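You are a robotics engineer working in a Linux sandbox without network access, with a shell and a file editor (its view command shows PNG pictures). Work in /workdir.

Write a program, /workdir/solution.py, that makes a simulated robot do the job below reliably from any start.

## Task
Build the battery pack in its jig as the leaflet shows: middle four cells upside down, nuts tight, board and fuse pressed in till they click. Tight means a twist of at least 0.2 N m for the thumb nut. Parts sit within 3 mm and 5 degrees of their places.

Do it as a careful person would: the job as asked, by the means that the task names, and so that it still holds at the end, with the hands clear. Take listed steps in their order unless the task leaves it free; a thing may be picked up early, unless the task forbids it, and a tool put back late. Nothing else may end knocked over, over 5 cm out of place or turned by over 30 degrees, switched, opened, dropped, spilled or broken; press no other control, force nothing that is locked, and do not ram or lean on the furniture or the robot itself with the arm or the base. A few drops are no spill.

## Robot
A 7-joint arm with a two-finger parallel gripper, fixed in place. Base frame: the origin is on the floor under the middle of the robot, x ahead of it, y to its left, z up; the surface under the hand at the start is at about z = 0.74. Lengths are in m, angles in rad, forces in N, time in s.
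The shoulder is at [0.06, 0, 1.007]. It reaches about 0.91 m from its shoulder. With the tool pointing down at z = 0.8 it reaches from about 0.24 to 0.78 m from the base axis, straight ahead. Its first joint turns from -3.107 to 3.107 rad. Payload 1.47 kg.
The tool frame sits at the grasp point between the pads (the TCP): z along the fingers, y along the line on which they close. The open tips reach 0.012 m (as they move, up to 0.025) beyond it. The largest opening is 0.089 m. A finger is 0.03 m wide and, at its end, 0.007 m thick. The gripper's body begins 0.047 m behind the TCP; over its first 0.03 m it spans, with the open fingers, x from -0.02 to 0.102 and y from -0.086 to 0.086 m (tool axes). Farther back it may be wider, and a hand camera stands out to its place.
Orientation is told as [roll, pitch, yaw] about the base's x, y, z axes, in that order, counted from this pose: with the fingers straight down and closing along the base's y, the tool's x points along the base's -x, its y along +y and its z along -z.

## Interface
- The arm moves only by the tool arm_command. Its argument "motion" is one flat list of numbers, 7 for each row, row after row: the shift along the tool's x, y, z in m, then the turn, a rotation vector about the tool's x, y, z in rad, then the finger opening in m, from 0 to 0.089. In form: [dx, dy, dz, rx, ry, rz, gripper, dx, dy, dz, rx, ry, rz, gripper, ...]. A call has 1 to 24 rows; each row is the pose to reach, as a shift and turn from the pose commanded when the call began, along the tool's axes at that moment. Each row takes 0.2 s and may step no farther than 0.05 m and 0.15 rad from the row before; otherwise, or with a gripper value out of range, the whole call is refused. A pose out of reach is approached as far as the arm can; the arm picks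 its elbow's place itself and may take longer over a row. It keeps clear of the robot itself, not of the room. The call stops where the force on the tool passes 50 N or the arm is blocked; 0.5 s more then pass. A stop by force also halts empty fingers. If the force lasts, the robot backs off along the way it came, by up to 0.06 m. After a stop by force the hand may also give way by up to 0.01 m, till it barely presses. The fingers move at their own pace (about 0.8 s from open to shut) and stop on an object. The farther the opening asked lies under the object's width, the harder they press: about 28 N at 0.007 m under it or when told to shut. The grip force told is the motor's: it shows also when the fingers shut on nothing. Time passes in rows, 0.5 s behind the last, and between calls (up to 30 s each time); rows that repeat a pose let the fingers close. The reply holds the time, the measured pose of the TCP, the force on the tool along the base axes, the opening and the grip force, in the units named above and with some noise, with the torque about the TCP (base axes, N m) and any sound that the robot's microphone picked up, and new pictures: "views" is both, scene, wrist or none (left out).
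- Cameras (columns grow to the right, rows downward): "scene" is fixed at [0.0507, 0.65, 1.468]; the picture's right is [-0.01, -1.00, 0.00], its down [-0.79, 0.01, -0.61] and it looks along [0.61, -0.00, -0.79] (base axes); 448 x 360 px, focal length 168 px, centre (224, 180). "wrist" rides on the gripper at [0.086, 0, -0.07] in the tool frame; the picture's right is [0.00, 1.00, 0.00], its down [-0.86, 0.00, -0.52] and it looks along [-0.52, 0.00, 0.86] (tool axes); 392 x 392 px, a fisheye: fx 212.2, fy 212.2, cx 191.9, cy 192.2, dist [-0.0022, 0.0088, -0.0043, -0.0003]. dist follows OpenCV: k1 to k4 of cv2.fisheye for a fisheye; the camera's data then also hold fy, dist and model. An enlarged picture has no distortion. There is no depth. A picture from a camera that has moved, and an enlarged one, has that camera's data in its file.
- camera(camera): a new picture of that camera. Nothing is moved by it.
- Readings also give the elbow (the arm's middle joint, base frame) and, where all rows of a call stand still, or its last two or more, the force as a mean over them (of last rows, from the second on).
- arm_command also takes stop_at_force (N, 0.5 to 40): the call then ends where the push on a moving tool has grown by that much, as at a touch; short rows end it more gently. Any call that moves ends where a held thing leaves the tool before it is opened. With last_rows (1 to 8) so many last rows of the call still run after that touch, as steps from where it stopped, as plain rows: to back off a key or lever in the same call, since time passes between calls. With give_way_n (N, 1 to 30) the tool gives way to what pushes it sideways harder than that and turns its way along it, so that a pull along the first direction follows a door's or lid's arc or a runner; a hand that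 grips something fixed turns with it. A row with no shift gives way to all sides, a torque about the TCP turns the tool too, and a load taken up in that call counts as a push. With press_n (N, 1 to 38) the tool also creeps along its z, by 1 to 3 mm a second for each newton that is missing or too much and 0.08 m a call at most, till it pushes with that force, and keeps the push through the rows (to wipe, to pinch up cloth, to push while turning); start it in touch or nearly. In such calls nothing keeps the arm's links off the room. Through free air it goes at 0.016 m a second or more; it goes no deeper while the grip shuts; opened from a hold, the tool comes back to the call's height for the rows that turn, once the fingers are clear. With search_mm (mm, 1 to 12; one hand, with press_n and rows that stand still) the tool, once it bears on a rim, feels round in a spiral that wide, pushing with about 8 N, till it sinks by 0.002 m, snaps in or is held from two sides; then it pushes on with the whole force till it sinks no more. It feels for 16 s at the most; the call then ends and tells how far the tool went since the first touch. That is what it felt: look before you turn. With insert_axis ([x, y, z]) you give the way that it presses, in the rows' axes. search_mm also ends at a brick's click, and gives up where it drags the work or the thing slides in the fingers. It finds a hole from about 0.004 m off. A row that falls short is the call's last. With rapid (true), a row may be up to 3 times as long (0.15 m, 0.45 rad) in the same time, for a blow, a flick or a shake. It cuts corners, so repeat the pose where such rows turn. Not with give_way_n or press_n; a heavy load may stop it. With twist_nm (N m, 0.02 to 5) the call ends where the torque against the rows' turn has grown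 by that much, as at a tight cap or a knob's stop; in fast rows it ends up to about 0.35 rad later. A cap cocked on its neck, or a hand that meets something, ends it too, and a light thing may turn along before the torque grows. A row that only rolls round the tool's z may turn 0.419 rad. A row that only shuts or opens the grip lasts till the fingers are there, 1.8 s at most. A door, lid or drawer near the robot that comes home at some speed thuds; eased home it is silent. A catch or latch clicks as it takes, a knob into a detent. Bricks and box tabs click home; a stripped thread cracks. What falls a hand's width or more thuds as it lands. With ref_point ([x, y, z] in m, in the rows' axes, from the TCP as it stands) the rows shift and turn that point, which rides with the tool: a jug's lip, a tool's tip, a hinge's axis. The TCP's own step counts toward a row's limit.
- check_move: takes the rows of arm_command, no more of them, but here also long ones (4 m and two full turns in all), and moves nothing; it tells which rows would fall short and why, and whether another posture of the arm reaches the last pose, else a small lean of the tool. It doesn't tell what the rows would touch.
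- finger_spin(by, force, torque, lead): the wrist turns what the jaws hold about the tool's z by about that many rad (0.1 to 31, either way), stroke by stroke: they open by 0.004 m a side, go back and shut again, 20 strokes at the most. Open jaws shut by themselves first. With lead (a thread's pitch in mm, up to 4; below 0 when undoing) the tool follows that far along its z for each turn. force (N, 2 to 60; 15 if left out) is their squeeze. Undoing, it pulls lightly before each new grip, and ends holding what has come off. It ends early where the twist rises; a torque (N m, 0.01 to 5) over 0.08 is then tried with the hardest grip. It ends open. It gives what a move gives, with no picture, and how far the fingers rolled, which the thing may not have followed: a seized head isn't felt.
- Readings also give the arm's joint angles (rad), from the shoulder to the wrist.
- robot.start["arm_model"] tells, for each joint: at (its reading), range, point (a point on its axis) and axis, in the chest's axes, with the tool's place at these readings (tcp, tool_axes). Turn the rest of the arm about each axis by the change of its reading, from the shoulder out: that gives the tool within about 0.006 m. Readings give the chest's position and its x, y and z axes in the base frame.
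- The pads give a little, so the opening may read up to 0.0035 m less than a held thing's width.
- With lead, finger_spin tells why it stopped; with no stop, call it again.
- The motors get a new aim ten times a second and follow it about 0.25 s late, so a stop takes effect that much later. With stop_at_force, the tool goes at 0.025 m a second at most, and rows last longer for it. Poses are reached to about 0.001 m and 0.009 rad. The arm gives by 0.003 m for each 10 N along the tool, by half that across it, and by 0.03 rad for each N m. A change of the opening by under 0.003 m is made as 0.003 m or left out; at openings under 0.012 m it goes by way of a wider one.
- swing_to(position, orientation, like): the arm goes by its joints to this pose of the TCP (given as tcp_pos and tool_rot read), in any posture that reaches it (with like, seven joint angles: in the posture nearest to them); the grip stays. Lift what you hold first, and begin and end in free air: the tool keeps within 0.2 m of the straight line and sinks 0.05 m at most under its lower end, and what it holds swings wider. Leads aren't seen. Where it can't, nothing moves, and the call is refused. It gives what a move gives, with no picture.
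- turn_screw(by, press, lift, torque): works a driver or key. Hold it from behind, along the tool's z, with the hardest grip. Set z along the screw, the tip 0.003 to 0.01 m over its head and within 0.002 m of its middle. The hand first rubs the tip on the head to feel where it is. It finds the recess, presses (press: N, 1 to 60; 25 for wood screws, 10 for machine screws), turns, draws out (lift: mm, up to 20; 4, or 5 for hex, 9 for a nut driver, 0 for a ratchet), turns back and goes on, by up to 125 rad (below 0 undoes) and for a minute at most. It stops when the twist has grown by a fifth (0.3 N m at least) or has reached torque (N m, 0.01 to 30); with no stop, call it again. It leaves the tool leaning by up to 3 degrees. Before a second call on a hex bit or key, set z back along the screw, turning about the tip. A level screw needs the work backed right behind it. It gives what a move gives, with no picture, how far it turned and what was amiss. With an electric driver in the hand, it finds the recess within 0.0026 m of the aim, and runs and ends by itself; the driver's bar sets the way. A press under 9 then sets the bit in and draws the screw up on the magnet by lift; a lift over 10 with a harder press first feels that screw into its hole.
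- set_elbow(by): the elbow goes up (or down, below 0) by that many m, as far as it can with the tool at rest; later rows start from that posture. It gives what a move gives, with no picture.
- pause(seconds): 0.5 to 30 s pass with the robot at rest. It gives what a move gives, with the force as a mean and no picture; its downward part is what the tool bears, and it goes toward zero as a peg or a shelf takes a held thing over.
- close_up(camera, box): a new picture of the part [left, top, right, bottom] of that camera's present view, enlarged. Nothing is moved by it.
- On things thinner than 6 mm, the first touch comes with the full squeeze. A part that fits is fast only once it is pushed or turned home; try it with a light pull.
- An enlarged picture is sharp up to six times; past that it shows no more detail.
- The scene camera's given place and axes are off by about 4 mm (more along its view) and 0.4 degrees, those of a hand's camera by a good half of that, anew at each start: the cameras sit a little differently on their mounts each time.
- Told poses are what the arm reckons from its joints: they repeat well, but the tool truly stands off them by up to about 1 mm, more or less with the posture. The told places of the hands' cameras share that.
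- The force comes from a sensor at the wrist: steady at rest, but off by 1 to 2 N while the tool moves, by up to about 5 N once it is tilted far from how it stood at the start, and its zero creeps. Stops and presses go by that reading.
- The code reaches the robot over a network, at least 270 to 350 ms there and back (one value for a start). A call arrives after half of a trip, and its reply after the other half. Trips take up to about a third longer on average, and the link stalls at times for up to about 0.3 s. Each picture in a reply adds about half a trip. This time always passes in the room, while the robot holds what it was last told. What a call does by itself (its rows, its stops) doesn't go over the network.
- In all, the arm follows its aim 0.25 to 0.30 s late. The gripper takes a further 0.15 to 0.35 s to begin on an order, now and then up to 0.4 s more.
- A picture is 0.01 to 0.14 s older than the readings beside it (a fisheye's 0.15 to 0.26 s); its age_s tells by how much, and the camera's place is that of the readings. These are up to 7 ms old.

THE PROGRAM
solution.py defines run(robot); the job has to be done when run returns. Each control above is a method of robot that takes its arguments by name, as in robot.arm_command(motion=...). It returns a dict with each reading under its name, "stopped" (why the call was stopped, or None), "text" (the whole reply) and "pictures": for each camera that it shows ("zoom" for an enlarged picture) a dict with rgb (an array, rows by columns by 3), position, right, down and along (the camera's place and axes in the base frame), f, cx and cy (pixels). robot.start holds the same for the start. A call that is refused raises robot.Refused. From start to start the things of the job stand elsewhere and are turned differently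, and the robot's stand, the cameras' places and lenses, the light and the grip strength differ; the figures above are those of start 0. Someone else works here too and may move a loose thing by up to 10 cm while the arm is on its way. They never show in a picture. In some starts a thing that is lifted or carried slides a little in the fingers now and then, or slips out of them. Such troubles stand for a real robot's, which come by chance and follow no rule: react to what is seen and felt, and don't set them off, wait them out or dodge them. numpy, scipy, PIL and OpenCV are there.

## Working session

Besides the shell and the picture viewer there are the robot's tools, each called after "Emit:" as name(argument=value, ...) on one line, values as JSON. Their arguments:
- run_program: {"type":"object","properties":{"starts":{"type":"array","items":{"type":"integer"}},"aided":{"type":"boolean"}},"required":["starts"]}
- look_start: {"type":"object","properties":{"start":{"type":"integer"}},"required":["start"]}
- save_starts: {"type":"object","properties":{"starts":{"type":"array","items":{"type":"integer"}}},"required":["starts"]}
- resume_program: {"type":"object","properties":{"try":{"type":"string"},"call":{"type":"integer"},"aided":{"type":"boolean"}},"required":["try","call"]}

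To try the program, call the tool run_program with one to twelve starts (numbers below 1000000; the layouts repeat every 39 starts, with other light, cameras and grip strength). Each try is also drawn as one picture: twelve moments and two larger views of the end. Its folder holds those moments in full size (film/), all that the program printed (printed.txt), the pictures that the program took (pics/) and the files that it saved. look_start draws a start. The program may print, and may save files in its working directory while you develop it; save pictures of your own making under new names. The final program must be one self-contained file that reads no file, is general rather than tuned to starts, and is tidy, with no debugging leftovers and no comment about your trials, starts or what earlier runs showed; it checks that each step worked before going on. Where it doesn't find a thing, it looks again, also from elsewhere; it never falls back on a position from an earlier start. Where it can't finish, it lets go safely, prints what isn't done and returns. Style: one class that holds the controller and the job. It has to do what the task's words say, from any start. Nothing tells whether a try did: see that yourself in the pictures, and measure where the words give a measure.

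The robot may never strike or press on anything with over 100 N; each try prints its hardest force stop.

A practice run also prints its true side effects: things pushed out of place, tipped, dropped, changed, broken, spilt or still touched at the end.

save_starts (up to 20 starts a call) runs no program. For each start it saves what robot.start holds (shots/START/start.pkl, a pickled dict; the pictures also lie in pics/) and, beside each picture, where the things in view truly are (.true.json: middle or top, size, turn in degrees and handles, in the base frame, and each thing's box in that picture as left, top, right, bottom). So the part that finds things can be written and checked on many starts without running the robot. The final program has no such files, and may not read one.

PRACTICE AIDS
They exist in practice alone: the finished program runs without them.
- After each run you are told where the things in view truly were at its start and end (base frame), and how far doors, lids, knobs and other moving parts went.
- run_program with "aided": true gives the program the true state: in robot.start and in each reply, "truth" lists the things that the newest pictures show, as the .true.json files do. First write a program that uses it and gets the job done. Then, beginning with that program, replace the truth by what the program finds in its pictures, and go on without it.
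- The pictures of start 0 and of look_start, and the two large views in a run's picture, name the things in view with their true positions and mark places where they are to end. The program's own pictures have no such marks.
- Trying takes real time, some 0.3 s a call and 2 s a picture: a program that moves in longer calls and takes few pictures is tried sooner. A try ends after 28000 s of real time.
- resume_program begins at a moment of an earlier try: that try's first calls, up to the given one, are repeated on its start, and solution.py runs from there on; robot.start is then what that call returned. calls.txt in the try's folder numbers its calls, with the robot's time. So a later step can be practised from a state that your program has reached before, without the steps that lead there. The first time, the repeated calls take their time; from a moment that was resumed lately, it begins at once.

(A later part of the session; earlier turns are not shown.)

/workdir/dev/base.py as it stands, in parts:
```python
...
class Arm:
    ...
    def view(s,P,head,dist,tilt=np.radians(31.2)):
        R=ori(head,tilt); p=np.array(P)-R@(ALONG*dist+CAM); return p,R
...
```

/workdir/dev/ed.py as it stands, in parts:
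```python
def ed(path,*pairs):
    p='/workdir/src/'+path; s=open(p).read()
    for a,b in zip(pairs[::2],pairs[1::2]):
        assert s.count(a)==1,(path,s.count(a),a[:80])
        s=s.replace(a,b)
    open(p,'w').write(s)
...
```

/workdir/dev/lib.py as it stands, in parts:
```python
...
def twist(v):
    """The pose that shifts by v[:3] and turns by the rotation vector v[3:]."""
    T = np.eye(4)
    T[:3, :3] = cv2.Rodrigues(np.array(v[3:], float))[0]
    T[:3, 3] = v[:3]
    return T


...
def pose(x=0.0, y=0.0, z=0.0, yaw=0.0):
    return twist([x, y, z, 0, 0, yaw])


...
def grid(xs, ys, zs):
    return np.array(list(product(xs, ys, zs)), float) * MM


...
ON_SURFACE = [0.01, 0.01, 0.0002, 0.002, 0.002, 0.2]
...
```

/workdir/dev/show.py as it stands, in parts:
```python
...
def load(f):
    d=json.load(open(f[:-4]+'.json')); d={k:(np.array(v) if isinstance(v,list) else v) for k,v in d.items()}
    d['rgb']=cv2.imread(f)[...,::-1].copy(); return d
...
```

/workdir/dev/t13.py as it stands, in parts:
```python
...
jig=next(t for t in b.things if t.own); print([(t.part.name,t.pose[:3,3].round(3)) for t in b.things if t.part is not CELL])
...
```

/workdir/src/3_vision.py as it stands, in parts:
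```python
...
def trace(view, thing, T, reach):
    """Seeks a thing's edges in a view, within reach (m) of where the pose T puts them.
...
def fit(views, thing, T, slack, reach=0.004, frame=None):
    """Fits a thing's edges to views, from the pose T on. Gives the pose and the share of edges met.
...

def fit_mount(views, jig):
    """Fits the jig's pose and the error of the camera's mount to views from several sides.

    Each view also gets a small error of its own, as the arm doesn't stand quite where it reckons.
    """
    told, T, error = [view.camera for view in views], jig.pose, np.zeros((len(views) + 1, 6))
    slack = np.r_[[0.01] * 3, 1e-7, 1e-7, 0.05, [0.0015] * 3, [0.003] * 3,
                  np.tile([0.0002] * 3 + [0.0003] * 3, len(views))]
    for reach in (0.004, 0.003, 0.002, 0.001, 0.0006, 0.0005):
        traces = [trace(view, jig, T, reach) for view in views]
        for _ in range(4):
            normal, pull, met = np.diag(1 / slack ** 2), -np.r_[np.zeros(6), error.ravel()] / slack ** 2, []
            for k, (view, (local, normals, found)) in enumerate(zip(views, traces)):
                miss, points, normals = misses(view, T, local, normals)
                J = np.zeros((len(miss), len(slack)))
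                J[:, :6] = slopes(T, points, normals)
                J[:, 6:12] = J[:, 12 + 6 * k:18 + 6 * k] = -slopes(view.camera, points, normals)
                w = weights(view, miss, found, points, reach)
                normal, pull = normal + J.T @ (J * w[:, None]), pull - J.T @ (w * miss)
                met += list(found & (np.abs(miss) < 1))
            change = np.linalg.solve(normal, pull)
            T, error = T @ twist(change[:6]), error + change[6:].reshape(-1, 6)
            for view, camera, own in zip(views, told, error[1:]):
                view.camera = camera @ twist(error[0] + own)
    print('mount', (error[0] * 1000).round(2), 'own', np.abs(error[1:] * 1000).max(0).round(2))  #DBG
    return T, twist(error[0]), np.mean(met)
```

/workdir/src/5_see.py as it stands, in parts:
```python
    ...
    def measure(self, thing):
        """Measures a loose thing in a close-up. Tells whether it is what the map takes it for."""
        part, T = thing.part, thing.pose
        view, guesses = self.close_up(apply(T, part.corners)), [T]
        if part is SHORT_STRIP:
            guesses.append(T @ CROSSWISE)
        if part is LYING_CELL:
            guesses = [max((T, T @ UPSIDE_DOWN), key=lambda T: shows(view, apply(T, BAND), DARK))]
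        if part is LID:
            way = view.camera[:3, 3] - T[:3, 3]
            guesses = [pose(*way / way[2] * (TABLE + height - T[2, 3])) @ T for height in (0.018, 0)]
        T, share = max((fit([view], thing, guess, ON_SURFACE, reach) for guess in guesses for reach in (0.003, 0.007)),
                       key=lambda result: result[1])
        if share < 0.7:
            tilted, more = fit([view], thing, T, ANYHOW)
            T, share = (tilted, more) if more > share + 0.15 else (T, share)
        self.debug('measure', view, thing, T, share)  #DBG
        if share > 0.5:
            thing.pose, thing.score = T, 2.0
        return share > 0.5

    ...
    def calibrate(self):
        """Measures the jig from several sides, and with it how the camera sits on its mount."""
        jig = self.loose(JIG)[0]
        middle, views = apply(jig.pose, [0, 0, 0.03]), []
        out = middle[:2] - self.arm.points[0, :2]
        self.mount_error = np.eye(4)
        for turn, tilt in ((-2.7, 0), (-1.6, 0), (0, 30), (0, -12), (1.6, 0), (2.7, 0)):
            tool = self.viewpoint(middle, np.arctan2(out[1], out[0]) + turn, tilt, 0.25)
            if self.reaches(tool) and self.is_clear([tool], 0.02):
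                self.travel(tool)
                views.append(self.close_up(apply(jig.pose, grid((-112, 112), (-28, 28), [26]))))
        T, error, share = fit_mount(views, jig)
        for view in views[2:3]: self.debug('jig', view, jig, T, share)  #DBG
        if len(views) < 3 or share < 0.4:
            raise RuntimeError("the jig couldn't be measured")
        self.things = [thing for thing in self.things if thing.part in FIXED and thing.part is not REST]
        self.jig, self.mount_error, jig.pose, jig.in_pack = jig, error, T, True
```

```bash
cd /workdir; cat src/9_dev.py mk.py build.sh dev/off.py dev/t13.py dev/h2.py ov.py dev/ed.py; ls; ls runs* 2>/dev/null | head -50
```

```text
# ================================================================ DEV HARNESS
import pickle, base64, zlib, time, traceback
np.set_printoptions(suppress=True, linewidth=200, precision=4)
RESUME = None
LAST = None
HOOK = None
SKIP = ()
PARTS = {p.name: p for p in SOUGHT}


class Proxy:
    def __init__(s, robot, n=0):
        s.r, s.n, s.t, s.truth = robot, n, 0, None
        s.start, s.Refused = robot.start, robot.Refused
        s.log = open('log.txt', 'w'); s.tf = open('truth.pkl', 'wb')

    def __getattr__(s, name):
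        def f(**kw):
            try:
                r = getattr(s.r, name)(**kw)
            except s.Refused as e:
                print('  REFUSED', s.n, name, str(e)[:200]); raise
            s.n += 1
            s.t = r.get('t', s.t)
            if r.get('truth') and r.get('pictures'): s.truth = r['truth']; pickle.dump((s.n, s.truth), s.tf); s.tf.flush()
            o = {k: v for k, v in kw.items() if k != 'motion'}
            if 'motion' in kw: o['rows'] = len(kw['motion']) // 7; o['last'] = np.round(kw['motion'][-7:], 4).tolist()
            if name == 'swing_to': o = {k: np.round(v, 3).tolist() for k, v in o.items()}
            keys = {k: v for k, v in r.items() if k not in ('text', 'pictures', 'truth', 'elbow', 'chest position', 'chest axes', 'ft_torque') and not k.startswith('joints allow') and v is not None}
            s.log.write(f'{s.n} {name} {o} -> {keys}\n'); s.log.flush()
            extra = {k: (v[:75] if k == 'stopped' else v) for k, v in keys.items() if not k.startswith('stopped in') and k not in ('t', 'tcp_pos', 'tool_rot', 'contact_force', 'finger_gap', 'gripper_force', 'joint angles', 'mean force')}
            if extra and 'tcp_pos' in r and not (len(extra) == 1 and 'changed by as much' in str(r.get('stopped'))): print(f'  [{s.n}] {name}', r['tcp_pos'], 'F', r['contact_force'], 'gap', r['finger_gap'], str(extra)[:330])
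            return r
        return f


def debug(self, tag, view, thing, T, share, frame=None):
    P = self.robot
    d = untwist(inv(frame if frame is not None else pose(*thing.pose[:3, 3])) @ T @ inv(thing.pose) @ (frame if frame is not None else pose(*thing.pose[:3, 3])))
    msg = f'  [{P.n}] {tag} {thing.part.name} share {share:.2f} change {(d[:3] * 1000).round(1)} {np.degrees(d[3:]).round(1)}'
    mid = apply(T, thing.part.corners.mean(0))
    msg += f' at {mid.round(4)}'
    truth = P.truth['things'] if isinstance(P.truth, dict) else P.truth
    if truth:
        best = min(truth, key=lambda t: norm(np.array(t.get('centre', [9, 9, 9])) - mid))
        e = mid - best.get('centre', [9, 9, 9])
        if norm(e) < 0.03: msg += f" | vs {best['name'][:12]} {(e * 1000).round(1)} tilt {best.get('tilt')}"
    FULL.write(msg + '\n'); FULL.flush()
    if share < 0.6 or tag == 'jig' or (tag == 'sits' and thing.part.symmetry) or np.abs(d[:3]).max() > (0.002 if tag != 'measure' else 0.006): print(msg)
    im = cv2.resize((view.image[..., ::-1] * 255).astype(np.uint8), None, fx=2, fy=2, interpolation=cv2.INTER_CUBIC)
    local, normals, found = trace(view, thing, T, 0.0005)
    if len(local):
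        miss = misses(view, T, local, normals)[0]
        for (u, v), ok in zip(project(view, apply(T, local)), found & (np.abs(miss) < 0.6 + view.f[0] / 1000)):
            cv2.circle(im, (int(u * 2 + 1), int(v * 2 + 1)), 1, (255, 0, 255) if ok else (0, 255, 255), -1)
    cv2.imwrite(f'd{P.n:04d}_{tag}_{len(glob_(P.n, tag))}.jpg', im)
    pickle.dump(dict(camera=view.camera, part=thing.part.name, T=T, before=thing.pose, tool=self.tool, gap=self.gap, n=P.n, tag=tag,
                     things=[(t.part.name, t.pose, t is thing) for t in self.things]), FITS); FITS.flush()


def glob_(n, tag):
    import glob
    return glob.glob(f'd{n:04d}_{tag}_*.jpg')


def trace_(self, tag, thing):
    self.robot.log.write(f'# {tag} {thing.part.name} {thing.score:.2f} {thing.pose[:3, 3].round(3)} {np.degrees(yaw_of(thing.pose)):.0f}\n')


PackBuilder.debug, PackBuilder.trace_ = debug, trace_


def save(b, k):
    st = {a: v for a, v in vars(b).items() if a not in ('robot', 'things', 'jig', 'held')}
    st['things'] = [dict(vars(t), part=t.part.name) for t in b.things]
    st['jig'] = next((i for i, t in enumerate(b.things) if t is b.jig), None)
    st['held'] = next((i for i, t in enumerate(b.things) if t is b.held), None)
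    st['lens'] = dict(b.lens, rgb=np.zeros_like(b.lens['rgb']))
    open(f'state{k:02d}.bin', 'wb').write(zlib.compress(pickle.dumps((k, b.robot.n, st))))


def run(robot):
    global FITS, FULL
    FULL = open('fits.txt', 'w')
    FITS = open('fits.pkl', 'wb')
    first = 0
    if RESUME:
        first, n, st = pickle.loads(zlib.decompress(base64.b64decode(RESUME)))
        b = PackBuilder.__new__(PackBuilder)
        vars(b).update(st)
        b.robot = Proxy(robot, n)
        b.things = [SimpleNamespace(**{'doubts': 0, **t, 'part': PARTS[t['part']]}) for t in st['things']]
        b.jig, b.held = (None if st[a] is None else b.things[st[a]] for a in ('jig', 'held'))
        vars(b).setdefault('avoided', []); vars(b).setdefault('clicked', False); vars(b).setdefault('force', np.zeros(3))
    else:
        b = PackBuilder(Proxy(robot))
    if HOOK:
        return HOOK(b)
    steps = b.steps()
    for k in range(first, len(steps) if LAST is None else LAST + 1):
        if k in SKIP: continue
        save(b, k)
        print(f'== step {k} {steps[k][0]} call {b.robot.n} t {b.robot.t} cpu {time.process_time():.0f}')
        if b.build(steps[k:k + 1]):
            break
    else:
        save(b, k + 1)
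    with suppress(RuntimeError): b.rise()
    print(f'== end call {b.robot.n} t {b.robot.t} cpu {time.process_time():.0f}')
    for t in b.things:
        if not t.in_pack: print('   map', t.part.name, round(t.score, 2), t.pose[:3, 3].round(3), round(np.degrees(yaw_of(t.pose)))) if LAST == 0 and (t.part is not CELL or t.pose[2, 3] < 0.742) else 0
    print('   cells', len(b.loose(CELL)))
#!/usr/bin/env python3
"mk.py [--from RUN STEP] [--last K] [--hook FILE] : dev build"
import sys,glob,base64,pickle,zlib,subprocess
sys.path.insert(0,'/workdir/dev')
from show import rundir
a=sys.argv[1:]
lib=''.join(open(f).read() for f in sorted(glob.glob('/workdir/src/[1-6]_*.py')))
open('/workdir/dev/lib.py','w').write(lib)
s=lib+open('/workdir/src/9_dev.py').read()
if '--from' in a:
    i=a.index('--from'); run=rundir(a[i+1])
    raw=open('%s/state%02d.bin'%(run,int(a[i+2])),'rb').read()
    print('resume',run.split('/')[-1],'call',pickle.loads(zlib.decompress(raw))[1])
    s=s.replace('RESUME = None','RESUME = %r'%base64.b64encode(raw))
if '--last' in a: s=s.replace('LAST = None','LAST = %d'%int(a[a.index('--last')+1]))
if '--skip' in a: s=s.replace('SKIP = ()','SKIP = '+a[a.index('--skip')+1])
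if '--tries' in a: s=s.replace('ATTEMPTS = 5','ATTEMPTS = '+a[a.index('--tries')+1])
if '--once' in a: s=s.replace('ATTEMPTS = 5','ATTEMPTS = 1')
if '--hook' in a: s+='\n'+open(a[a.index('--hook')+1]).read()+'\nHOOK = hook\n'
open('/workdir/solution.py','w').write(s); compile(s,'solution.py','exec'); print('ok',len(s.splitlines()))
#!/bin/bash
# ./build.sh [final|lib]
cd /workdir
case "$1" in
 final) cat src/[1-6]_*.py | grep -v '#DBG' > solution.py ;;
 lib) cat src/[1-6]_*.py > dev/lib.py ;;
 *) cat src/[1-6]_*.py src/9_dev.py > solution.py; cat src/[1-6]_*.py > dev/lib.py ;;
esac
python3 -m py_compile solution.py && wc -l solution.py
import sys,pickle,time,glob,re; sys.path.insert(0,'/workdir/dev')
import lib
from lib import *
from show import grid as mont, load, pic_of
np.set_printoptions(suppress=True,linewidth=200,precision=3)
from show import rundir
class Fake:
    Refused=KeyError
    def __init__(s,start): s.start=start
def builder(run):
    st=int(run.split('start')[-1])
    start=pickle.load(open('/workdir/shots/%d/start.pkl'%st,'rb'))
    b=PackBuilder(Fake(start)); b.debug=lambda *a,**k:None; b.trace_=lambda tag,t:print('   ',tag,t.part.name,round(t.score,2),t.pose[:3,3].round(3))
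    return b
def planimg(plan):
    cols={0:(0,0,0),MAT:(60,130,90),GREY:(200,200,200),DARK:(50,50,50),RED:(255,0,0),ORANGE:(255,140,0),YELLOW:(255,255,0),BLUE:(0,0,255),TEAL:(0,220,220),OTHER:(255,0,255)}
    im=np.zeros(plan.shape+(3,),np.uint8)
    for k,c in cols.items(): im[plan==k]=c
    return im[::-1,::-1].copy()

import zlib
PARTS={p.name:p for p in SOUGHT}
def state(run,k):
    run=rundir(run)
    b=builder(run); first,n,st=pickle.loads(zlib.decompress(open('%s/state%02d.bin'%(run,k),'rb').read()))
    vars(b).update(st)
    b.things=[SimpleNamespace(**{'doubts':0,**t,'part':PARTS[t['part']]}) for t in st['things']]
    b.jig,b.held=(None if st[a] is None else b.things[st[a]] for a in ('jig','held'))
    return b
def mapimg(b,s=800):
    im=np.zeros((900,900,3),np.uint8)+40
    px=lambda p:(int(700-p[1]*s),int(780-p[0]*s))
    for p in np.argwhere(b.mat)*MAP_STEP-MAP_REACH: cv2.circle(im,px(p),2,(50,110,80),-1)
    for t in b.things:
        cv2.polylines(im,[cv2.convexHull(np.array([px(p) for p in apply(t.pose,t.part.corners)]))],True,(255,255,255))
        if t.part is not CELL: cv2.putText(im,t.part.name[:6],px(t.pose[:3,3]),0,0.4,(255,255,0))
    for r in (0.33,0.62): cv2.circle(im,px((0.06,0)),int(r*s),(120,120,255))
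    return im,px

def fits(run):
    f=open(rundir(run)+'/fits.pkl','rb'); out=[]
    while True:
        try: out.append(pickle.load(f))
        except EOFError: return out
def fitview(run,e):
    "view and thing of a recorded fit"
    pic=load(pic_of(rundir(run))[e['n']]); view=make_view(pic,e['camera'])
    things=[SimpleNamespace(part=PARTS[p],pose=T,own=o) for p,T,o in e['things']]
    view.blockers=[(None,e['tool'],hand_solids(e['gap']))]+[(t,t.pose,t.part.solids) for t in things]
    return view,next(t for t in things if t.own)
from off import *
run=sys.argv[1]
e=fits(run)[0]; P=pic_of(rundir(run)); b=builder(rundir(run))
ns=[int(l.split()[0]) for l in open(rundir(run)+'/log.txt') if l[0]!='#' and l.split()[1]=='close_up' and int(l.split()[0])<=e['n']]
b.things=[SimpleNamespace(part=PARTS[p],pose=T,own=o,in_pack=False) for p,T,o in e['things']]
jig=next(t for t in b.things if t.own); print([(t.part.name,t.pose[:3,3].round(3)) for t in b.things if t.part is not CELL])
views=[b.view_of(load(P[n])) for n in ns]
T,err,sh=fit_mount(views,jig); print(sh)
ims=[]
for view in views:
    im=cv2.resize((view.image*255).astype(np.uint8),None,fx=2,fy=2,interpolation=cv2.INTER_CUBIC)
    local,normals,found=trace(view,jig,T,0.0005); miss=misses(view,T,local,normals)[0]; ok=found&(np.abs(miss)<1); print(len(ok),found.mean(),ok.mean())
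    for (u,v),o in zip(project(view,apply(T,local)),ok): cv2.circle(im,(int(u*2+1),int(v*2+1)),2,(0,0,255) if o else (255,255,0),-1)
    ims.append(im)
mont(ims,'/workdir/pics/a.png',3,0.7)
def hook(b):
    b.get_ready(); save(b, 1)
    print('ready', b.robot.n, b.robot.t, [(t.part.name[:6], round(t.score, 2), t.pose[:3, 3].round(3).tolist()) for t in b.things if t.part in (FUSE, BOARD, UPPER)], len(b.loose(CELL)))
    r = lambda t: norm(t.pose[:2, 3] - [0.06, 0])
    far = [t for t in b.loose(BOARD) + b.loose(FUSE) if r(t) > 0.79]
    try:
        for t in far:
            b.inspect(t); p = t.pose.copy()
            print('far', t.part.name, r(t), 'ways', any(b.ways_to_take(t, t.part.rough)))
            with suppress(RuntimeError): b.drag(t)
            t = b.find(t.part)[0]
            print('dragged', (t.pose[:3, 3] - p[:3, 3]).round(3), np.degrees(angle_between(t.pose, p)))
            b.put_aside(t, t.part.grasps)
            b.inspect(t)
        if not far:
            u = b.loose(UPPER)[0]
            b.inspect(u)
            print('riders', [(t.part.name, t.score, t.pose[:3, 3]) for t in b.riders(u)])
            tr = b.robot.truth; tr = tr['things'] if isinstance(tr, dict) else tr
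            f = [t for t in tr if 'flat fuse' in t['name']]; print(f)
            c = np.array(f[0]['centre']) if f else u.pose[:3, 3]
            for turn, tilt in ((0, 25), (1.5, 0), (-1.5, 0)):
                tool = b.viewpoint(c, yaw_of(u.pose) * 0 + np.arctan2(c[1], c[0]) + turn, tilt, 0.17)
                if b.reaches(tool):
                    b.travel(tool); b.look(); b.close_up(c + grid((-20, 20), (-20, 20), [0])); print('pic', b.robot.n)
    except RuntimeError as e:
        traceback.print_exc(file=__import__('sys').stdout)
    print('end', b.robot.n, b.robot.t)
#!/usr/bin/env python3
"ov.py RUN cols scale n... : overlays (dNNNN) or pictures (pNNN) by call number"
import sys,glob,cv2; sys.path.insert(0,'/workdir/dev')
from show import grid
from show import pic_of,rundir
run=rundir(sys.argv[1]); fs=[]
for a in sys.argv[4:]:
    if a[0]=='p': fs+=[pic_of(run)[int(a[1:])]]
    elif a.isdigit(): fs+=sorted(glob.glob('%s/d%04d_*.jpg'%(run,int(a))))
    else: fs+=sorted(glob.glob('%s/d*_%s_*.jpg'%(run,a)))
ims=[cv2.resize(cv2.imread(f),(784,784),interpolation=cv2.INTER_CUBIC)[...,::-1] for f in fs]
grid(ims,'/workdir/pics/a.png',int(sys.argv[2]),float(sys.argv[3]),[f.split('/')[-1][:-4] for f in fs])
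def ed(path,*pairs):
    p='/workdir/src/'+path; s=open(p).read()
    for a,b in zip(pairs[::2],pairs[1::2]):
        assert s.count(a)==1,(path,s.count(a),a[:80])
        s=s.replace(a,b)
    open(p,'w').write(s)
def rep(path,start,end,new):
    "replace from start up to (not including) end"
    p='/workdir/src/'+path; s=open(p).read()
    assert s.count(start)==1,(path,s.count(start),start)
    a=s.index(start); b=s.index(end,a+1) if end else len(s)
    open(p,'w').write(s[:a]+new+s[b:])
__pycache__
build.sh
dev
mk.py
mont.py
ov.py
pics
runs
shots
solution.py
src
start0
002_start1
003_start0
004_start0
005_start0
006_start0
007_start0
008_start1
008_start2
008_start3
008_start4
009_start0
010_start0
011_start0
012_start0
013_start0
014_start3
014_start4
014_start5
014_start6
```

```bash
cd /workdir; cat runs/014_start5/printed.txt | head -40; grep -v '^#' runs/014_start5/log.txt | cut -c1-260 | head -40; ls shots/5 shots/5/pics; python3 - <<'E'
import json,glob
for f in glob.glob('/workdir/shots/5/pics/*.true.json'):
    d=json.load(open(f)); d=d['things'] if isinstance(d,dict) else d
    print(f)
    for t in d: print({k:v for k,v in t.items() if k!='box'})
E
```

```text
mount [ 0.04 -0.28  1.51 -0.13  0.58  0.86] own [0.2  0.1  0.23 0.04 0.12 0.03]
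  [14] jig jig share 0.41 change [ 1.3 -0.8  0. ] [-0.   0.  -0.1] at [0.3951 0.3848 0.7905]
ready 24 41.3 [('upper ', np.float64(1.0), [0.482, 0.033, 0.74]), ('circui', np.float64(1.0), [0.583, 0.285, 0.74])] 12
riders [('fuse', np.float64(1.0), array([0.4888, 0.0134, 0.7557]))]
[]
pic 33
pic 38
pic 43
end 43 72.8
1 swing_to {'position': [0.282, 0.38, 1.05], 'orientation': [0.0, 0.454, -2.098], 'like': [1.043, -0.461, -0.0, 2.41, -0.0, 0.739, -0.0]} -> {'t': 3.6, 'tcp_pos': [0.2818, 0.3796, 1.0493], 'tool_rot': [-0.002, 0.456, -2.1], 'contact_force': [-0.4, 0.1, -0.1], 
2 camera {'camera': 'wrist'} -> {'taken': ''}
3 swing_to {'position': [0.382, 0.344, 0.921], 'orientation': [0.0, 0.0, 1.299], 'like': [0.819, 0.054, -0.0, 2.113, -0.0, 0.974, 2.661]} -> {'t': 8.8, 'tcp_pos': [0.3819, 0.3443, 0.9214], 'tool_rot': [0.0, 0.002, 1.302], 'contact_force': [0.0, 0.1, 0.5], 'fin
4 close_up {'camera': 'wrist', 'box': [88, 84, 284, 279]} -> {'1.67 times; it has an f, cx and cy of its own': ''}
5 swing_to {'position': [0.425, 0.356, 0.921], 'orientation': [0.0, -0.0, 2.399], 'like': [0.773, 0.178, -0.0, 1.958, -0.0, 1.006, 1.515]} -> {'t': 11.8, 'tcp_pos': [0.4252, 0.3559, 0.9211], 'tool_rot': [0.003, 0.002, 2.396], 'contact_force': [-0.2, 0.6, 0.2],
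6 close_up {'camera': 'wrist', 'box': [104, 82, 286, 264]} -> {'1.82 times; it has an f, cx and cy of its own': ''}
7 swing_to {'position': [0.372, 0.359, 0.924], 'orientation': [0.0, 0.524, -2.284], 'like': [0.857, -0.173, -0.0, 2.59, 0.001, 0.201, -0.002]} -> {'t': 15.1, 'tcp_pos': [0.3715, 0.3592, 0.9238], 'tool_rot': [-0.002, 0.524, -2.287], 'contact_force': [-0.4, -0.2
8 close_up {'camera': 'wrist', 'box': [92, 92, 290, 290]} -> {'1.68 times; it has an f, cx and cy of its own': ''}
9 swing_to {'position': [0.441, 0.44, 0.909], 'orientation': [0.0, -0.209, -2.284], 'like': [0.857, 0.613, -0.0, 1.324, -0.0, 1.415, -0.001]} -> {'t': 18.1, 'tcp_pos': [0.4417, 0.4401, 0.9097], 'tool_rot': [0.0, -0.206, -2.283], 'contact_force': [-0.7, 0.2, 0.
10 close_up {'camera': 'wrist', 'box': [86, 84, 294, 292]} -> {'1.56 times; it has an f, cx and cy of its own': ''}
11 swing_to {'position': [0.361, 0.413, 0.921], 'orientation': [0.0, -0.0, -0.684], 'like': [0.942, 0.179, -0.0, 1.955, -0.0, 1.007, -1.515]} -> {'t': 21.4, 'tcp_pos': [0.3602, 0.4129, 0.9213], 'tool_rot': [0.0, 0.002, -0.686], 'contact_force': [-0.3, 0.2, 0.1
12 close_up {'camera': 'wrist', 'box': [106, 81, 290, 265]} -> {'1.79 times; it has an f, cx and cy of its own': ''}
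13 swing_to {'position': [0.354, 0.368, 0.921], 'orientation': [-0.0, 0.0, 0.416], 'like': [0.897, 0.055, -0.0, 2.112, -0.0, 0.974, -2.66]} -> {'t': 24.3, 'tcp_pos': [0.354, 0.3687, 0.9214], 'tool_rot': [0.002, 0.0, 0.417], 'contact_force': [-0.1, 0.0, 0.1], '
14 close_up {'camera': 'wrist', 'box': [93, 84, 293, 284]} -> {'1.64 times; it has an f, cx and cy of its own': ''}
15 swing_to {'position': [0.574, 0.081, 1.02], 'orientation': [0.0, 0.349, -2.985], 'like': [0.156, -0.104, -0.0, 2.121, -0.0, 0.775, -0.0]} -> {'t': 29.1, 'tcp_pos': [0.574, 0.0807, 1.0197], 'tool_rot': [0.0, 0.348, -2.99], 'contact_force': [-0.2, 0.3, 0.6], 
16 camera {'camera': 'wrist'} -> {'taken': ''}
17 swing_to {'position': [0.515, 0.252, 1.02], 'orientation': [0.0, 0.349, -2.636], 'like': [0.505, -0.104, -0.0, 2.121, -0.0, 0.775, -0.0]} -> {'t': 32.4, 'tcp_pos': [0.5159, 0.25, 1.0198], 'tool_rot': [0.0, 0.346, -2.637], 'contact_force': [0.3, 0.0, 0.0], '
18 camera {'camera': 'wrist'} -> {'taken': ''}
19 swing_to {'position': [0.402, 0.392, 1.02], 'orientation': [0.0, 0.349, -2.287], 'like': [0.854, -0.104, -0.0, 2.121, -0.0, 0.775, -0.0]} -> {'t': 35.1, 'tcp_pos': [0.4012, 0.391, 1.0203], 'tool_rot': [0.005, 0.348, -2.284], 'contact_force': [-0.4, 0.0, 0.1
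20 camera {'camera': 'wrist'} -> {'taken': ''}
21 swing_to {'position': [0.247, 0.485, 1.02], 'orientation': [0.0, 0.349, -1.938], 'like': [1.203, -0.104, -0.0, 2.121, -0.0, 0.775, -0.0]} -> {'t': 38.4, 'tcp_pos': [0.2488, 0.4852, 1.0204], 'tool_rot': [0.0, 0.347, -1.941], 'contact_force': [-0.1, 0.1, 0.1]
22 camera {'camera': 'wrist'} -> {'taken': ''}
23 swing_to {'position': [0.07, 0.52, 1.02], 'orientation': [0.0, 0.349, -1.589], 'like': [1.553, -0.104, -0.0, 2.121, -0.0, 0.775, -0.0]} -> {'t': 41.3, 'tcp_pos': [0.0702, 0.519, 1.0203], 'tool_rot': [0.002, 0.347, -1.592], 'contact_force': [-0.4, -0.1, 0.5]
24 camera {'camera': 'wrist'} -> {'taken': ''}
25 swing_to {'position': [0.482, 0.029, 0.89], 'orientation': [0.0, 0.262, -1.589], 'like': [-0.05, -0.043, 0.005, 2.336, 0.341, 0.885, -1.82]} -> {'t': 46.4, 'tcp_pos': [0.4822, 0.0292, 0.8904], 'tool_rot': [-0.002, 0.261, -1.59], 'contact_force': [-0.1, 0.0,
26 arm_command {'rows': 1, 'last': [-0.0058, 0.0, 0.0218, 0.0, 0.0, -0.0, 0.089]} -> {'t': 47.5, 'tcp_pos': [0.4823, 0.0293, 0.8679], 'tool_rot': [-0.002, 0.263, -1.59], 'contact_force': [0.3, -0.2, 0.2], 'finger_gap': 0.0888, 'gripper_force': 0.0, 'joint angl
27 camera {'camera': 'wrist'} -> {'taken': ''}
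28 close_up {'camera': 'wrist', 'box': [80, 83, 283, 285]} -> {'1.60 times; it has an f, cx and cy of its own': ''}
29 arm_command {'rows': 1, 'last': [0.0058, 0.0, -0.0218, 0.0, 0.0, -0.0, 0.089]} -> {'t': 50.0, 'tcp_pos': [0.4825, 0.0296, 0.8908], 'tool_rot': [0.0, 0.261, -1.59], 'contact_force': [-0.4, 0.2, 0.5], 'finger_gap': 0.0888, 'gripper_force': 0.1, 'joint angles'
30 swing_to {'position': [0.448, 0.03, 0.892], 'orientation': [0.0, 0.436, -3.075], 'like': [0.074, -0.386, 0.003, 2.836, -0.012, 0.255, 0.021]} -> {'t': 53.2, 'tcp_pos': [0.4488, 0.0305, 0.8927], 'tool_rot': [0.003, 0.436, -3.073], 'contact_force': [0.3, 0.5,
31 arm_command {'rows': 3, 'last': [-0.0353, 0.0, 0.0756, -0.0, 0.0, 0.0, 0.089]} -> {'t': 54.9, 'tcp_pos': [0.4487, 0.0305, 0.8085], 'tool_rot': [0.002, 0.435, -3.072], 'contact_force': [-0.2, 0.1, 0.1], 'finger_gap': 0.0888, 'gripper_force': 0.0, 'joint angl
32 camera {'camera': 'wrist'} -> {'taken': ''}
33 close_up {'camera': 'wrist', 'box': [154, 154, 228, 227]} -> {'5.18 times; it has an f, cx and cy of its own': ''}
34 arm_command {'rows': 3, 'last': [0.0353, 0.0, -0.0756, -0.0, 0.0, 0.0, 0.089]} -> {'t': 58.8, 'tcp_pos': [0.4485, 0.0292, 0.8919], 'tool_rot': [0.004, 0.435, -3.072], 'contact_force': [-0.2, 0.3, -0.2], 'finger_gap': 0.0888, 'gripper_force': 0.1, 'joint ang
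35 swing_to {'position': [0.479, 0.034, 0.887], 'orientation': [0.0, 0.0, -1.575], 'like': [0.08, -0.056, 0.0, 2.351, -0.0, 0.847, -1.486]} -> {'t': 61.6, 'tcp_pos': [0.4786, 0.0337, 0.8869], 'tool_rot': [0.0, 0.002, -1.571], 'contact_force': [-0.1, 0.2, 0.4],
36 arm_command {'rows': 3, 'last': [0.0, 0.0, 0.072, 0.0, 0.0, 0.0, 0.089]} -> {'t': 63.9, 'tcp_pos': [0.4785, 0.0337, 0.8153], 'tool_rot': [0.0, 0.002, -1.573], 'contact_force': [-0.3, 0.2, 0.2], 'finger_gap': 0.0888, 'gripper_force': 0.0, 'joint angles': [0.
37 camera {'camera': 'wrist'} -> {'taken': ''}
38 close_up {'camera': 'wrist', 'box': [154, 153, 227, 226]} -> {'5.25 times; it has an f, cx and cy of its own': ''}
39 arm_command {'rows': 3, 'last': [-0.0, 0.0, -0.072, 0.0, 0.0, 0.0, 0.089]} -> {'t': 66.8, 'tcp_pos': [0.4786, 0.0336, 0.8873], 'tool_rot': [0.0, 0.002, -1.573], 'contact_force': [-0.2, 0.0, -0.5], 'finger_gap': 0.0888, 'gripper_force': 0.0, 'joint angles': 
40 swing_to {'position': [0.478, 0.03, 0.887], 'orientation': [0.0, 0.0, 1.708], 'like': [0.072, -0.058, -0.0, 2.353, -0.0, 0.847, 1.505]} -> {'t': 71.3, 'tcp_pos': [0.4787, 0.0302, 0.8871], 'tool_rot': [-0.002, 0.0, 1.709], 'contact_force': [-0.2, -0.2, 0.1],
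shots/5:
pics
start.pkl

shots/5/pics:
000_scene.json
000_scene.png
000_scene.true.json
000_wrist.json
000_wrist.png
000_wrist.true.json
/workdir/shots/5/pics/000_wrist.true.json
{'name': 'round cell', 'centre': [0.078, 0.565, 0.779], 'size': [0.021, 0.021, 0.07], 'yaw': -94.0, 'tilt': 0, 'foot_top_z': [0.744, 0.814]}
{'name': 'round cell', 'centre': [0.116, 0.548, 0.779], 'size': [0.021, 0.021, 0.07], 'yaw': -47.0, 'tilt': 0, 'foot_top_z': [0.744, 0.814]}
{'name': 'round cell', 'centre': [0.154, 0.531, 0.779], 'size': [0.021, 0.021, 0.07], 'yaw': 0.0, 'tilt': 0, 'foot_top_z': [0.744, 0.814]}
{'name': 'round cell', 'centre': [0.193, 0.513, 0.779], 'size': [0.021, 0.021, 0.07], 'yaw': -93.0, 'tilt': 0, 'foot_top_z': [0.744, 0.814]}
{'name': 'round cell', 'centre': [0.095, 0.604, 0.779], 'size': [0.021, 0.021, 0.07], 'yaw': -46.0, 'tilt': 0, 'foot_top_z': [0.744, 0.814]}
{'name': 'round cell', 'centre': [0.133, 0.586, 0.779], 'size': [0.021, 0.021, 0.07], 'yaw': 1.0, 'tilt': 0, 'foot_top_z': [0.744, 0.814]}
{'name': 'round cell', 'centre': [0.171, 0.569, 0.779], 'size': [0.021, 0.021, 0.07], 'yaw': -92.0, 'tilt': 0, 'foot_top_z': [0.744, 0.814]}
{'name': 'round cell', 'centre': [0.21, 0.552, 0.779], 'size': [0.021, 0.021, 0.07], 'yaw': -45.0, 'tilt': 0, 'foot_top_z': [0.744, 0.814]}
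{'name': 'round cell', 'centre': [0.112, 0.642, 0.779], 'size': [0.021, 0.021, 0.07], 'yaw': 2.0, 'tilt': 0, 'foot_top_z': [0.744, 0.814]}
{'name': 'round cell', 'centre': [0.15, 0.625, 0.779], 'size': [0.021, 0.021, 0.07], 'yaw': -91.0, 'tilt': 0, 'foot_top_z': [0.744, 0.814]}
{'name': 'round cell', 'centre': [0.189, 0.607, 0.779], 'size': [0.021, 0.021, 0.07], 'yaw': -44.0, 'tilt': 0, 'foot_top_z': [0.744, 0.814]}
{'name': 'round cell', 'centre': [0.227, 0.59, 0.779], 'size': [0.021, 0.021, 0.07], 'yaw': 3.0, 'tilt': 0, 'foot_top_z': [0.744, 0.814]}
{'name': 'upper cell holder', 'centre': [0.481, 0.03, 0.747], 'size': [0.224, 0.056, 0.014], 'yaw': -46.0, 'tilt': 0, 'foot_top_z': [0.74, 0.754]}
{'name': 'long copper strip', 'centre': [0.255, 0.303, 0.75], 'size': [0.096, 0.048, 0.02], 'yaw': 75.0, 'tilt': 0, 'foot_top_z': [0.74, 0.76]}
{'name': 'short copper strip', 'centre': [0.362, 0.267, 0.75], 'size': [0.046, 0.048, 0.02], 'yaw': 152.0, 'tilt': 0, 'foot_top_z': [0.74, 0.76]}
{'name': 'clamp lid', 'centre': [0.586, 0.104, 0.76], 'size': [0.224, 0.056, 0.005], 'yaw': -41.0, 'tilt': 0, 'foot_top_z': [0.758, 0.763]}
/workdir/shots/5/pics/000_scene.true.json
{'name': 'round cell', 'centre': [0.078, 0.565, 0.779], 'size': [0.021, 0.021, 0.07], 'yaw': -94.0, 'tilt': 0, 'foot_top_z': [0.744, 0.814]}
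{'name': 'round cell', 'centre': [0.116, 0.548, 0.779], 'size': [0.021, 0.021, 0.07], 'yaw': -47.0, 'tilt': 0, 'foot_top_z': [0.744, 0.814]}
{'name': 'round cell', 'centre': [0.154, 0.531, 0.779], 'size': [0.021, 0.021, 0.07], 'yaw': 0.0, 'tilt': 0, 'foot_top_z': [0.744, 0.814]}
{'name': 'round cell', 'centre': [0.193, 0.513, 0.779], 'size': [0.021, 0.021, 0.07], 'yaw': -93.0, 'tilt': 0, 'foot_top_z': [0.744, 0.814]}
{'name': 'round cell', 'centre': [0.095, 0.604, 0.779], 'size': [0.021, 0.021, 0.07], 'yaw': -46.0, 'tilt': 0, 'foot_top_z': [0.744, 0.814]}
{'name': 'round cell', 'centre': [0.133, 0.586, 0.779], 'size': [0.021, 0.021, 0.07], 'yaw': 1.0, 'tilt': 0, 'foot_top_z': [0.744, 0.814]}
{'name': 'round cell', 'centre': [0.171, 0.569, 0.779], 'size': [0.021, 0.021, 0.07], 'yaw': -92.0, 'tilt': 0, 'foot_top_z': [0.744, 0.814]}
{'name': 'round cell', 'centre': [0.21, 0.552, 0.779], 'size': [0.021, 0.021, 0.07], 'yaw': -45.0, 'tilt': 0, 'foot_top_z': [0.744, 0.814]}
{'name': 'round cell', 'centre': [0.112, 0.642, 0.779], 'size': [0.021, 0.021, 0.07], 'yaw': 2.0, 'tilt': 0, 'foot_top_z': [0.744, 0.814]}
{'name': 'round cell', 'centre': [0.15, 0.625, 0.779], 'size': [0.021, 0.021, 0.07], 'yaw': -91.0, 'tilt': 0, 'foot_top_z': [0.744, 0.814]}
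{'name': 'round cell', 'centre': [0.189, 0.607, 0.779], 'size': [0.021, 0.021, 0.07], 'yaw': -44.0, 'tilt': 0, 'foot_top_z': [0.744, 0.814]}
{'name': 'round cell', 'centre': [0.227, 0.59, 0.779], 'size': [0.021, 0.021, 0.07], 'yaw': 3.0, 'tilt': 0, 'foot_top_z': [0.744, 0.814]}
{'name': 'upper cell holder', 'centre': [0.481, 0.03, 0.747], 'size': [0.224, 0.056, 0.014], 'yaw': -46.0, 'tilt': 0, 'foot_top_z': [0.74, 0.754]}
{'name': 'long copper strip', 'centre': [0.255, 0.303, 0.75], 'size': [0.096, 0.048, 0.02], 'yaw': 75.0, 'tilt': 0, 'foot_top_z': [0.74, 0.76]}
{'name': 'short copper strip', 'centre': [0.362, 0.267, 0.75], 'size': [0.046, 0.048, 0.02], 'yaw': 152.0, 'tilt': 0, 'foot_top_z': [0.74, 0.76]}
{'name': 'clamp lid', 'centre': [0.586, 0.104, 0.76], 'size': [0.224, 0.056, 0.005], 'yaw': -41.0, 'tilt': 0, 'foot_top_z': [0.758, 0.763]}
```

```bash
cd /workdir; ./build.sh lib; cd dev; python3 t13.py 14.5
```

```text
1790 solution.py
[('tray', array([0.15 , 0.583, 0.74 ])), ('long copper strip', array([0.252, 0.307, 0.74 ])), ('short copper strip', array([0.359, 0.27 , 0.74 ])), ('thumb nut', array([0.05 , 0.459, 0.74 ])), ('thumb nut', array([0.207, 0.423, 0.74 ])), ('leaflet', array([0.55 , 0.512, 0.74 ])), ('jig', array([0.394, 0.386, 0.748])), ('circuit board', array([0.583, 0.285, 0.74 ]))]
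mount [ 0.04 -0.28  1.51 -0.13  0.58  0.86] own [0.2  0.1  0.23 0.04 0.12 0.03]
0.41466580142764436
264 0.2803030303030303 0.1893939393939394
250 0.404 0.252
264 0.9204545454545454 0.8522727272727273
257 0.7003891050583657 0.6498054474708171
251 0.4103585657370518 0.3147410358565737
255 0.3176470588235294 0.1803921568627451
```

View /workdir/pics/a.png

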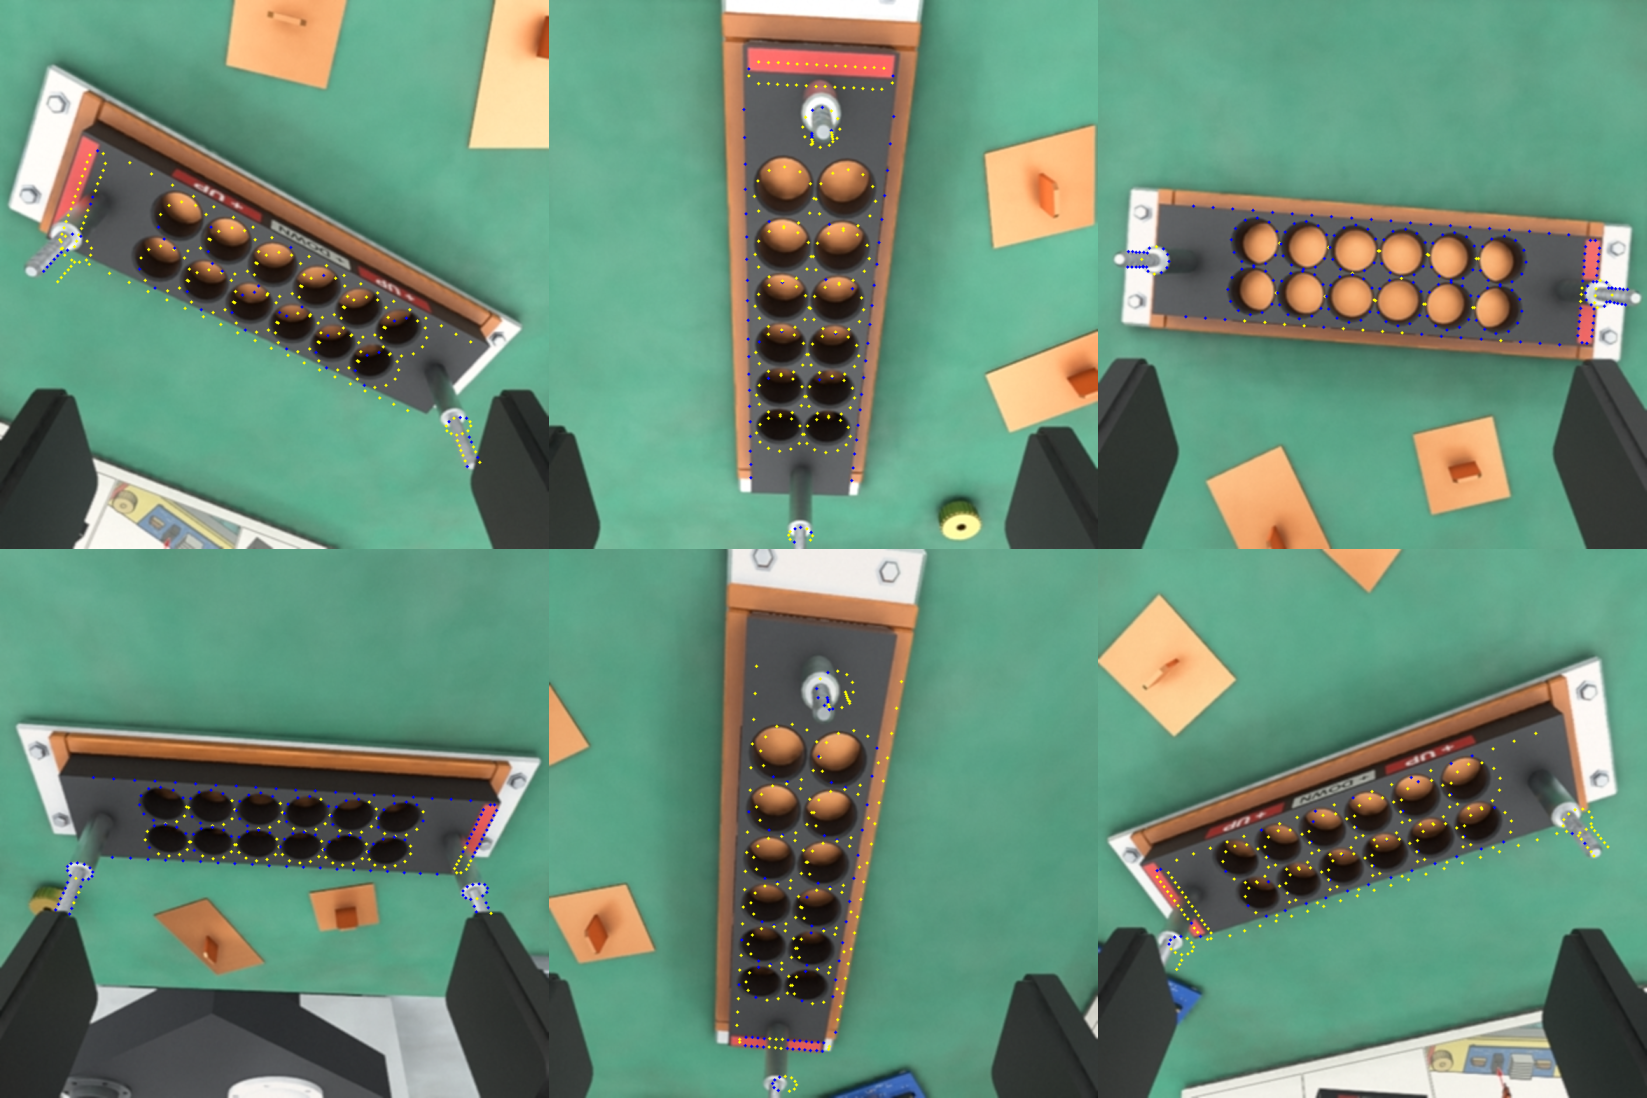

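```bash
cd /workdir; cat > dev/e.py <<'E'
from ed import *
ed('3_vision.py',
'''    told, T, error = [view.camera for view in views], jig.pose, np.zeros((len(views) + 1, 6))
    slack = np.r_[[0.01] * 3, 1e-7, 1e-7, 0.05, [0.0015] * 3, [0.003] * 3,
                  np.tile([0.0002] * 3 + [0.0003] * 3, len(views))]
    for reach in (0.004, 0.003, 0.002, 0.001, 0.0006, 0.0005):
        traces = [trace(view, jig, T, reach) for view in views]
        for _ in range(4):
''',
'''    told, T, error = [view.camera for view in views], jig.pose, np.zeros((len(views) + 1, 6))
    slack = np.r_[[0.01] * 3, 1e-7, 1e-7, 0.05, [0.002] * 3, [0.004] * 3,
                  np.tile([0.0002] * 3 + [0.0003] * 3, len(views))]
    guesses = [pose(*shift) @ T for shift in grid((-7, 0, 7), (-7, 0, 7), [0])]
    apparent = [best_fit(view, jig, guesses, [0.005, 0.005, 0.005, 0.005, 0.005, 0.05], 0.005)[0] for view in views]
    traces = [trace(view, jig, seen, 0.001) for view, seen in zip(views, apparent)]
    for reach in (0.02, 0.002, 0.001, 0.0006, 0.0005):
        for _ in range(4):
''',
'''                view.camera = camera @ twist(error[0] + own)
''','''                view.camera = camera @ twist(error[0] + own)
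        traces = [trace(view, jig, T, min(reach, 0.001)) for view in views]
''',
'''def fit_mount(views, jig):''','''def best_fit(view, thing, guesses, slack, reach):
    return max((fit([view], thing, guess, slack, reach) for guess in guesses), key=lambda result: result[1])


def fit_mount(views, jig):''')
ed('5_see.py','''        T, share = max((fit([view], thing, guess, ON_SURFACE, reach) for guess in guesses for reach in (0.003, 0.007)),
                       key=lambda result: result[1])
''','''        T, share = max((best_fit(view, thing, guesses, ON_SURFACE, reach) for reach in (0.003, 0.007)),
                       key=lambda result: result[1])
''','len(views) < 3 or share < 0.4','len(views) < 3 or share < 0.6')
E
cd dev; python3 e.py; cd ..; ./build.sh lib; cd dev; for r in 14.3 14.4 14.6 11 14.5; do time python3 t13.py $r | tail -8; grep mount ../runs/*$(echo $r | sed 's/\./_start/')*/printed.txt | head -1; done
```

```text
1790 solution.py
[('thumb nut', array([0.178, 0.423, 0.74 ])), ('thumb nut', array([0.267, 0.31 , 0.74 ])), ('tray', array([0.226, 0.579, 0.74 ])), ('long copper strip', array([0.317, 0.364, 0.74 ])), ('jig', array([0.467, 0.383, 0.748])), ('clamp lid', array([0.622, 0.17 , 0.758])), ('lid rest', array([0.622, 0.17 , 0.758])), ('short copper strip', array([0.641, 0.288, 0.74 ])), ('leaflet', array([0.649, 0.444, 0.74 ])), ('upper cell holder', array([0.584, 0.042, 0.74 ])), ('circuit board', array([0.744, 0.214, 0.74 ]))]
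mount [ 0.99  0.28  1.74  0.65 -2.03  2.18] own [0.16 0.15 0.11 0.09 0.1  0.09]
0.8763693270735524
259 0.915057915057915 0.8725868725868726
249 0.963855421686747 0.9317269076305221
264 0.9356060606060606 0.8939393939393939
245 0.8734693877551021 0.8408163265306122
261 0.89272030651341 0.8467432950191571
mount [ 0.87  0.31  1.65  0.6  -1.57  1.29] own [0.15 0.15 0.11 0.09 0.09 0.11]
[('tray', array([0.399, 0.599, 0.74 ])), ('long copper strip', array([0.454, 0.326, 0.74 ])), ('thumb nut', array([0.252, 0.461, 0.74 ])), ('thumb nut', array([0.281, 0.518, 0.74 ])), ('short copper strip', array([0.65 , 0.247, 0.74 ])), ('leaflet', array([0.655, 0.399, 0.74 ])), ('jig', array([0.537, 0.381, 0.748])), ('upper cell holder', array([0.589, 0.081, 0.74 ]))]
mount [-1.11 -0.06 -1.04  2.04 -0.1  -0.63] own [0.11 0.14 0.09 0.05 0.08 0.02]
0.9192546583850931
257 0.9299610894941635 0.8949416342412452
252 0.9801587301587301 0.9642857142857143
264 0.9772727272727273 0.9431818181818182
252 0.9246031746031746 0.9087301587301587
263 0.935361216730038 0.8859315589353612
mount [-1.07 -0.11 -0.98  1.94 -0.26 -0.33] own [0.11 0.14 0.09 0.05 0.08 0.02]
mount [ 1.01 -0.18  1.62 -1.39 -1.44 -0.76] own [0.19 0.04 0.21 0.04 0.11 0.1 ]
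0.8252933507170795
259 0.8841698841698842 0.8301158301158301
247 0.9676113360323887 0.8947368421052632
264 0.9318181818181818 0.8901515151515151
253 0.7035573122529645 0.6600790513833992
249 0.8875502008032129 0.8554216867469879
262 0.8664122137404581 0.816793893129771
mount [ 0.97 -0.15  1.57 -1.34 -1.29 -0.81] own [0.19 0.05 0.21 0.04 0.11 0.1 ]
[('jig', array([0.396, 0.382, 0.748])), ('leaflet', array([0.514, 0.513, 0.74 ])), ('upper cell holder', array([0.539, 0.019, 0.74 ])), ('clamp lid', array([0.566, 0.156, 0.758])), ('lid rest', array([0.566, 0.156, 0.758])), ('circuit board', array([0.766, 0.299, 0.74 ])), ('fuse', array([0.467, 0.151, 0.742])), ('long copper strip', array([0.378, 0.517, 0.74 ])), ('short copper strip', array([0.393, 0.202, 0.74 ])), ('thumb nut', array([0.217, 0.446, 0.74 ])), ('tray', array([0.169, 0.594, 0.74 ])), ('thumb nut', array([0.266, 0.33 , 0.74 ]))]
mount [-0.   -0.    0.01  2.09 -0.78 -1.44] own [0.   0.   0.   0.01 0.   0.01]
0.5862068965517241
58 1.0 0.5862068965517241
mount [ 1.92  1.75  1.54 -0.51  2.04 -0.66] own [0.11 0.14 0.14 0.09 0.09 0.06]
0.8228013029315961
263 0.8935361216730038 0.8669201520912547
252 0.9444444444444444 0.9126984126984127
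264 0.9204545454545454 0.8522727272727273
253 0.7114624505928854 0.6600790513833992
252 0.8888888888888888 0.8333333333333334
251 0.8685258964143426 0.8007968127490039
mount [ 0.04 -0.28  1.51 -0.13  0.58  0.86] own [0.2  0.1  0.23 0.04 0.12 0.03]
real	0m1.692s
user	0m1.782s
sys	0m0.088s

real	0m1.582s
user	0m1.726s
sys	0m0.056s

real	0m1.836s
user	0m2.010s
sys	0m0.040s

real	0m0.589s
user	0m0.749s
sys	0m0.044s

real	0m1.809s
user	0m1.973s
sys	0m0.048s
```

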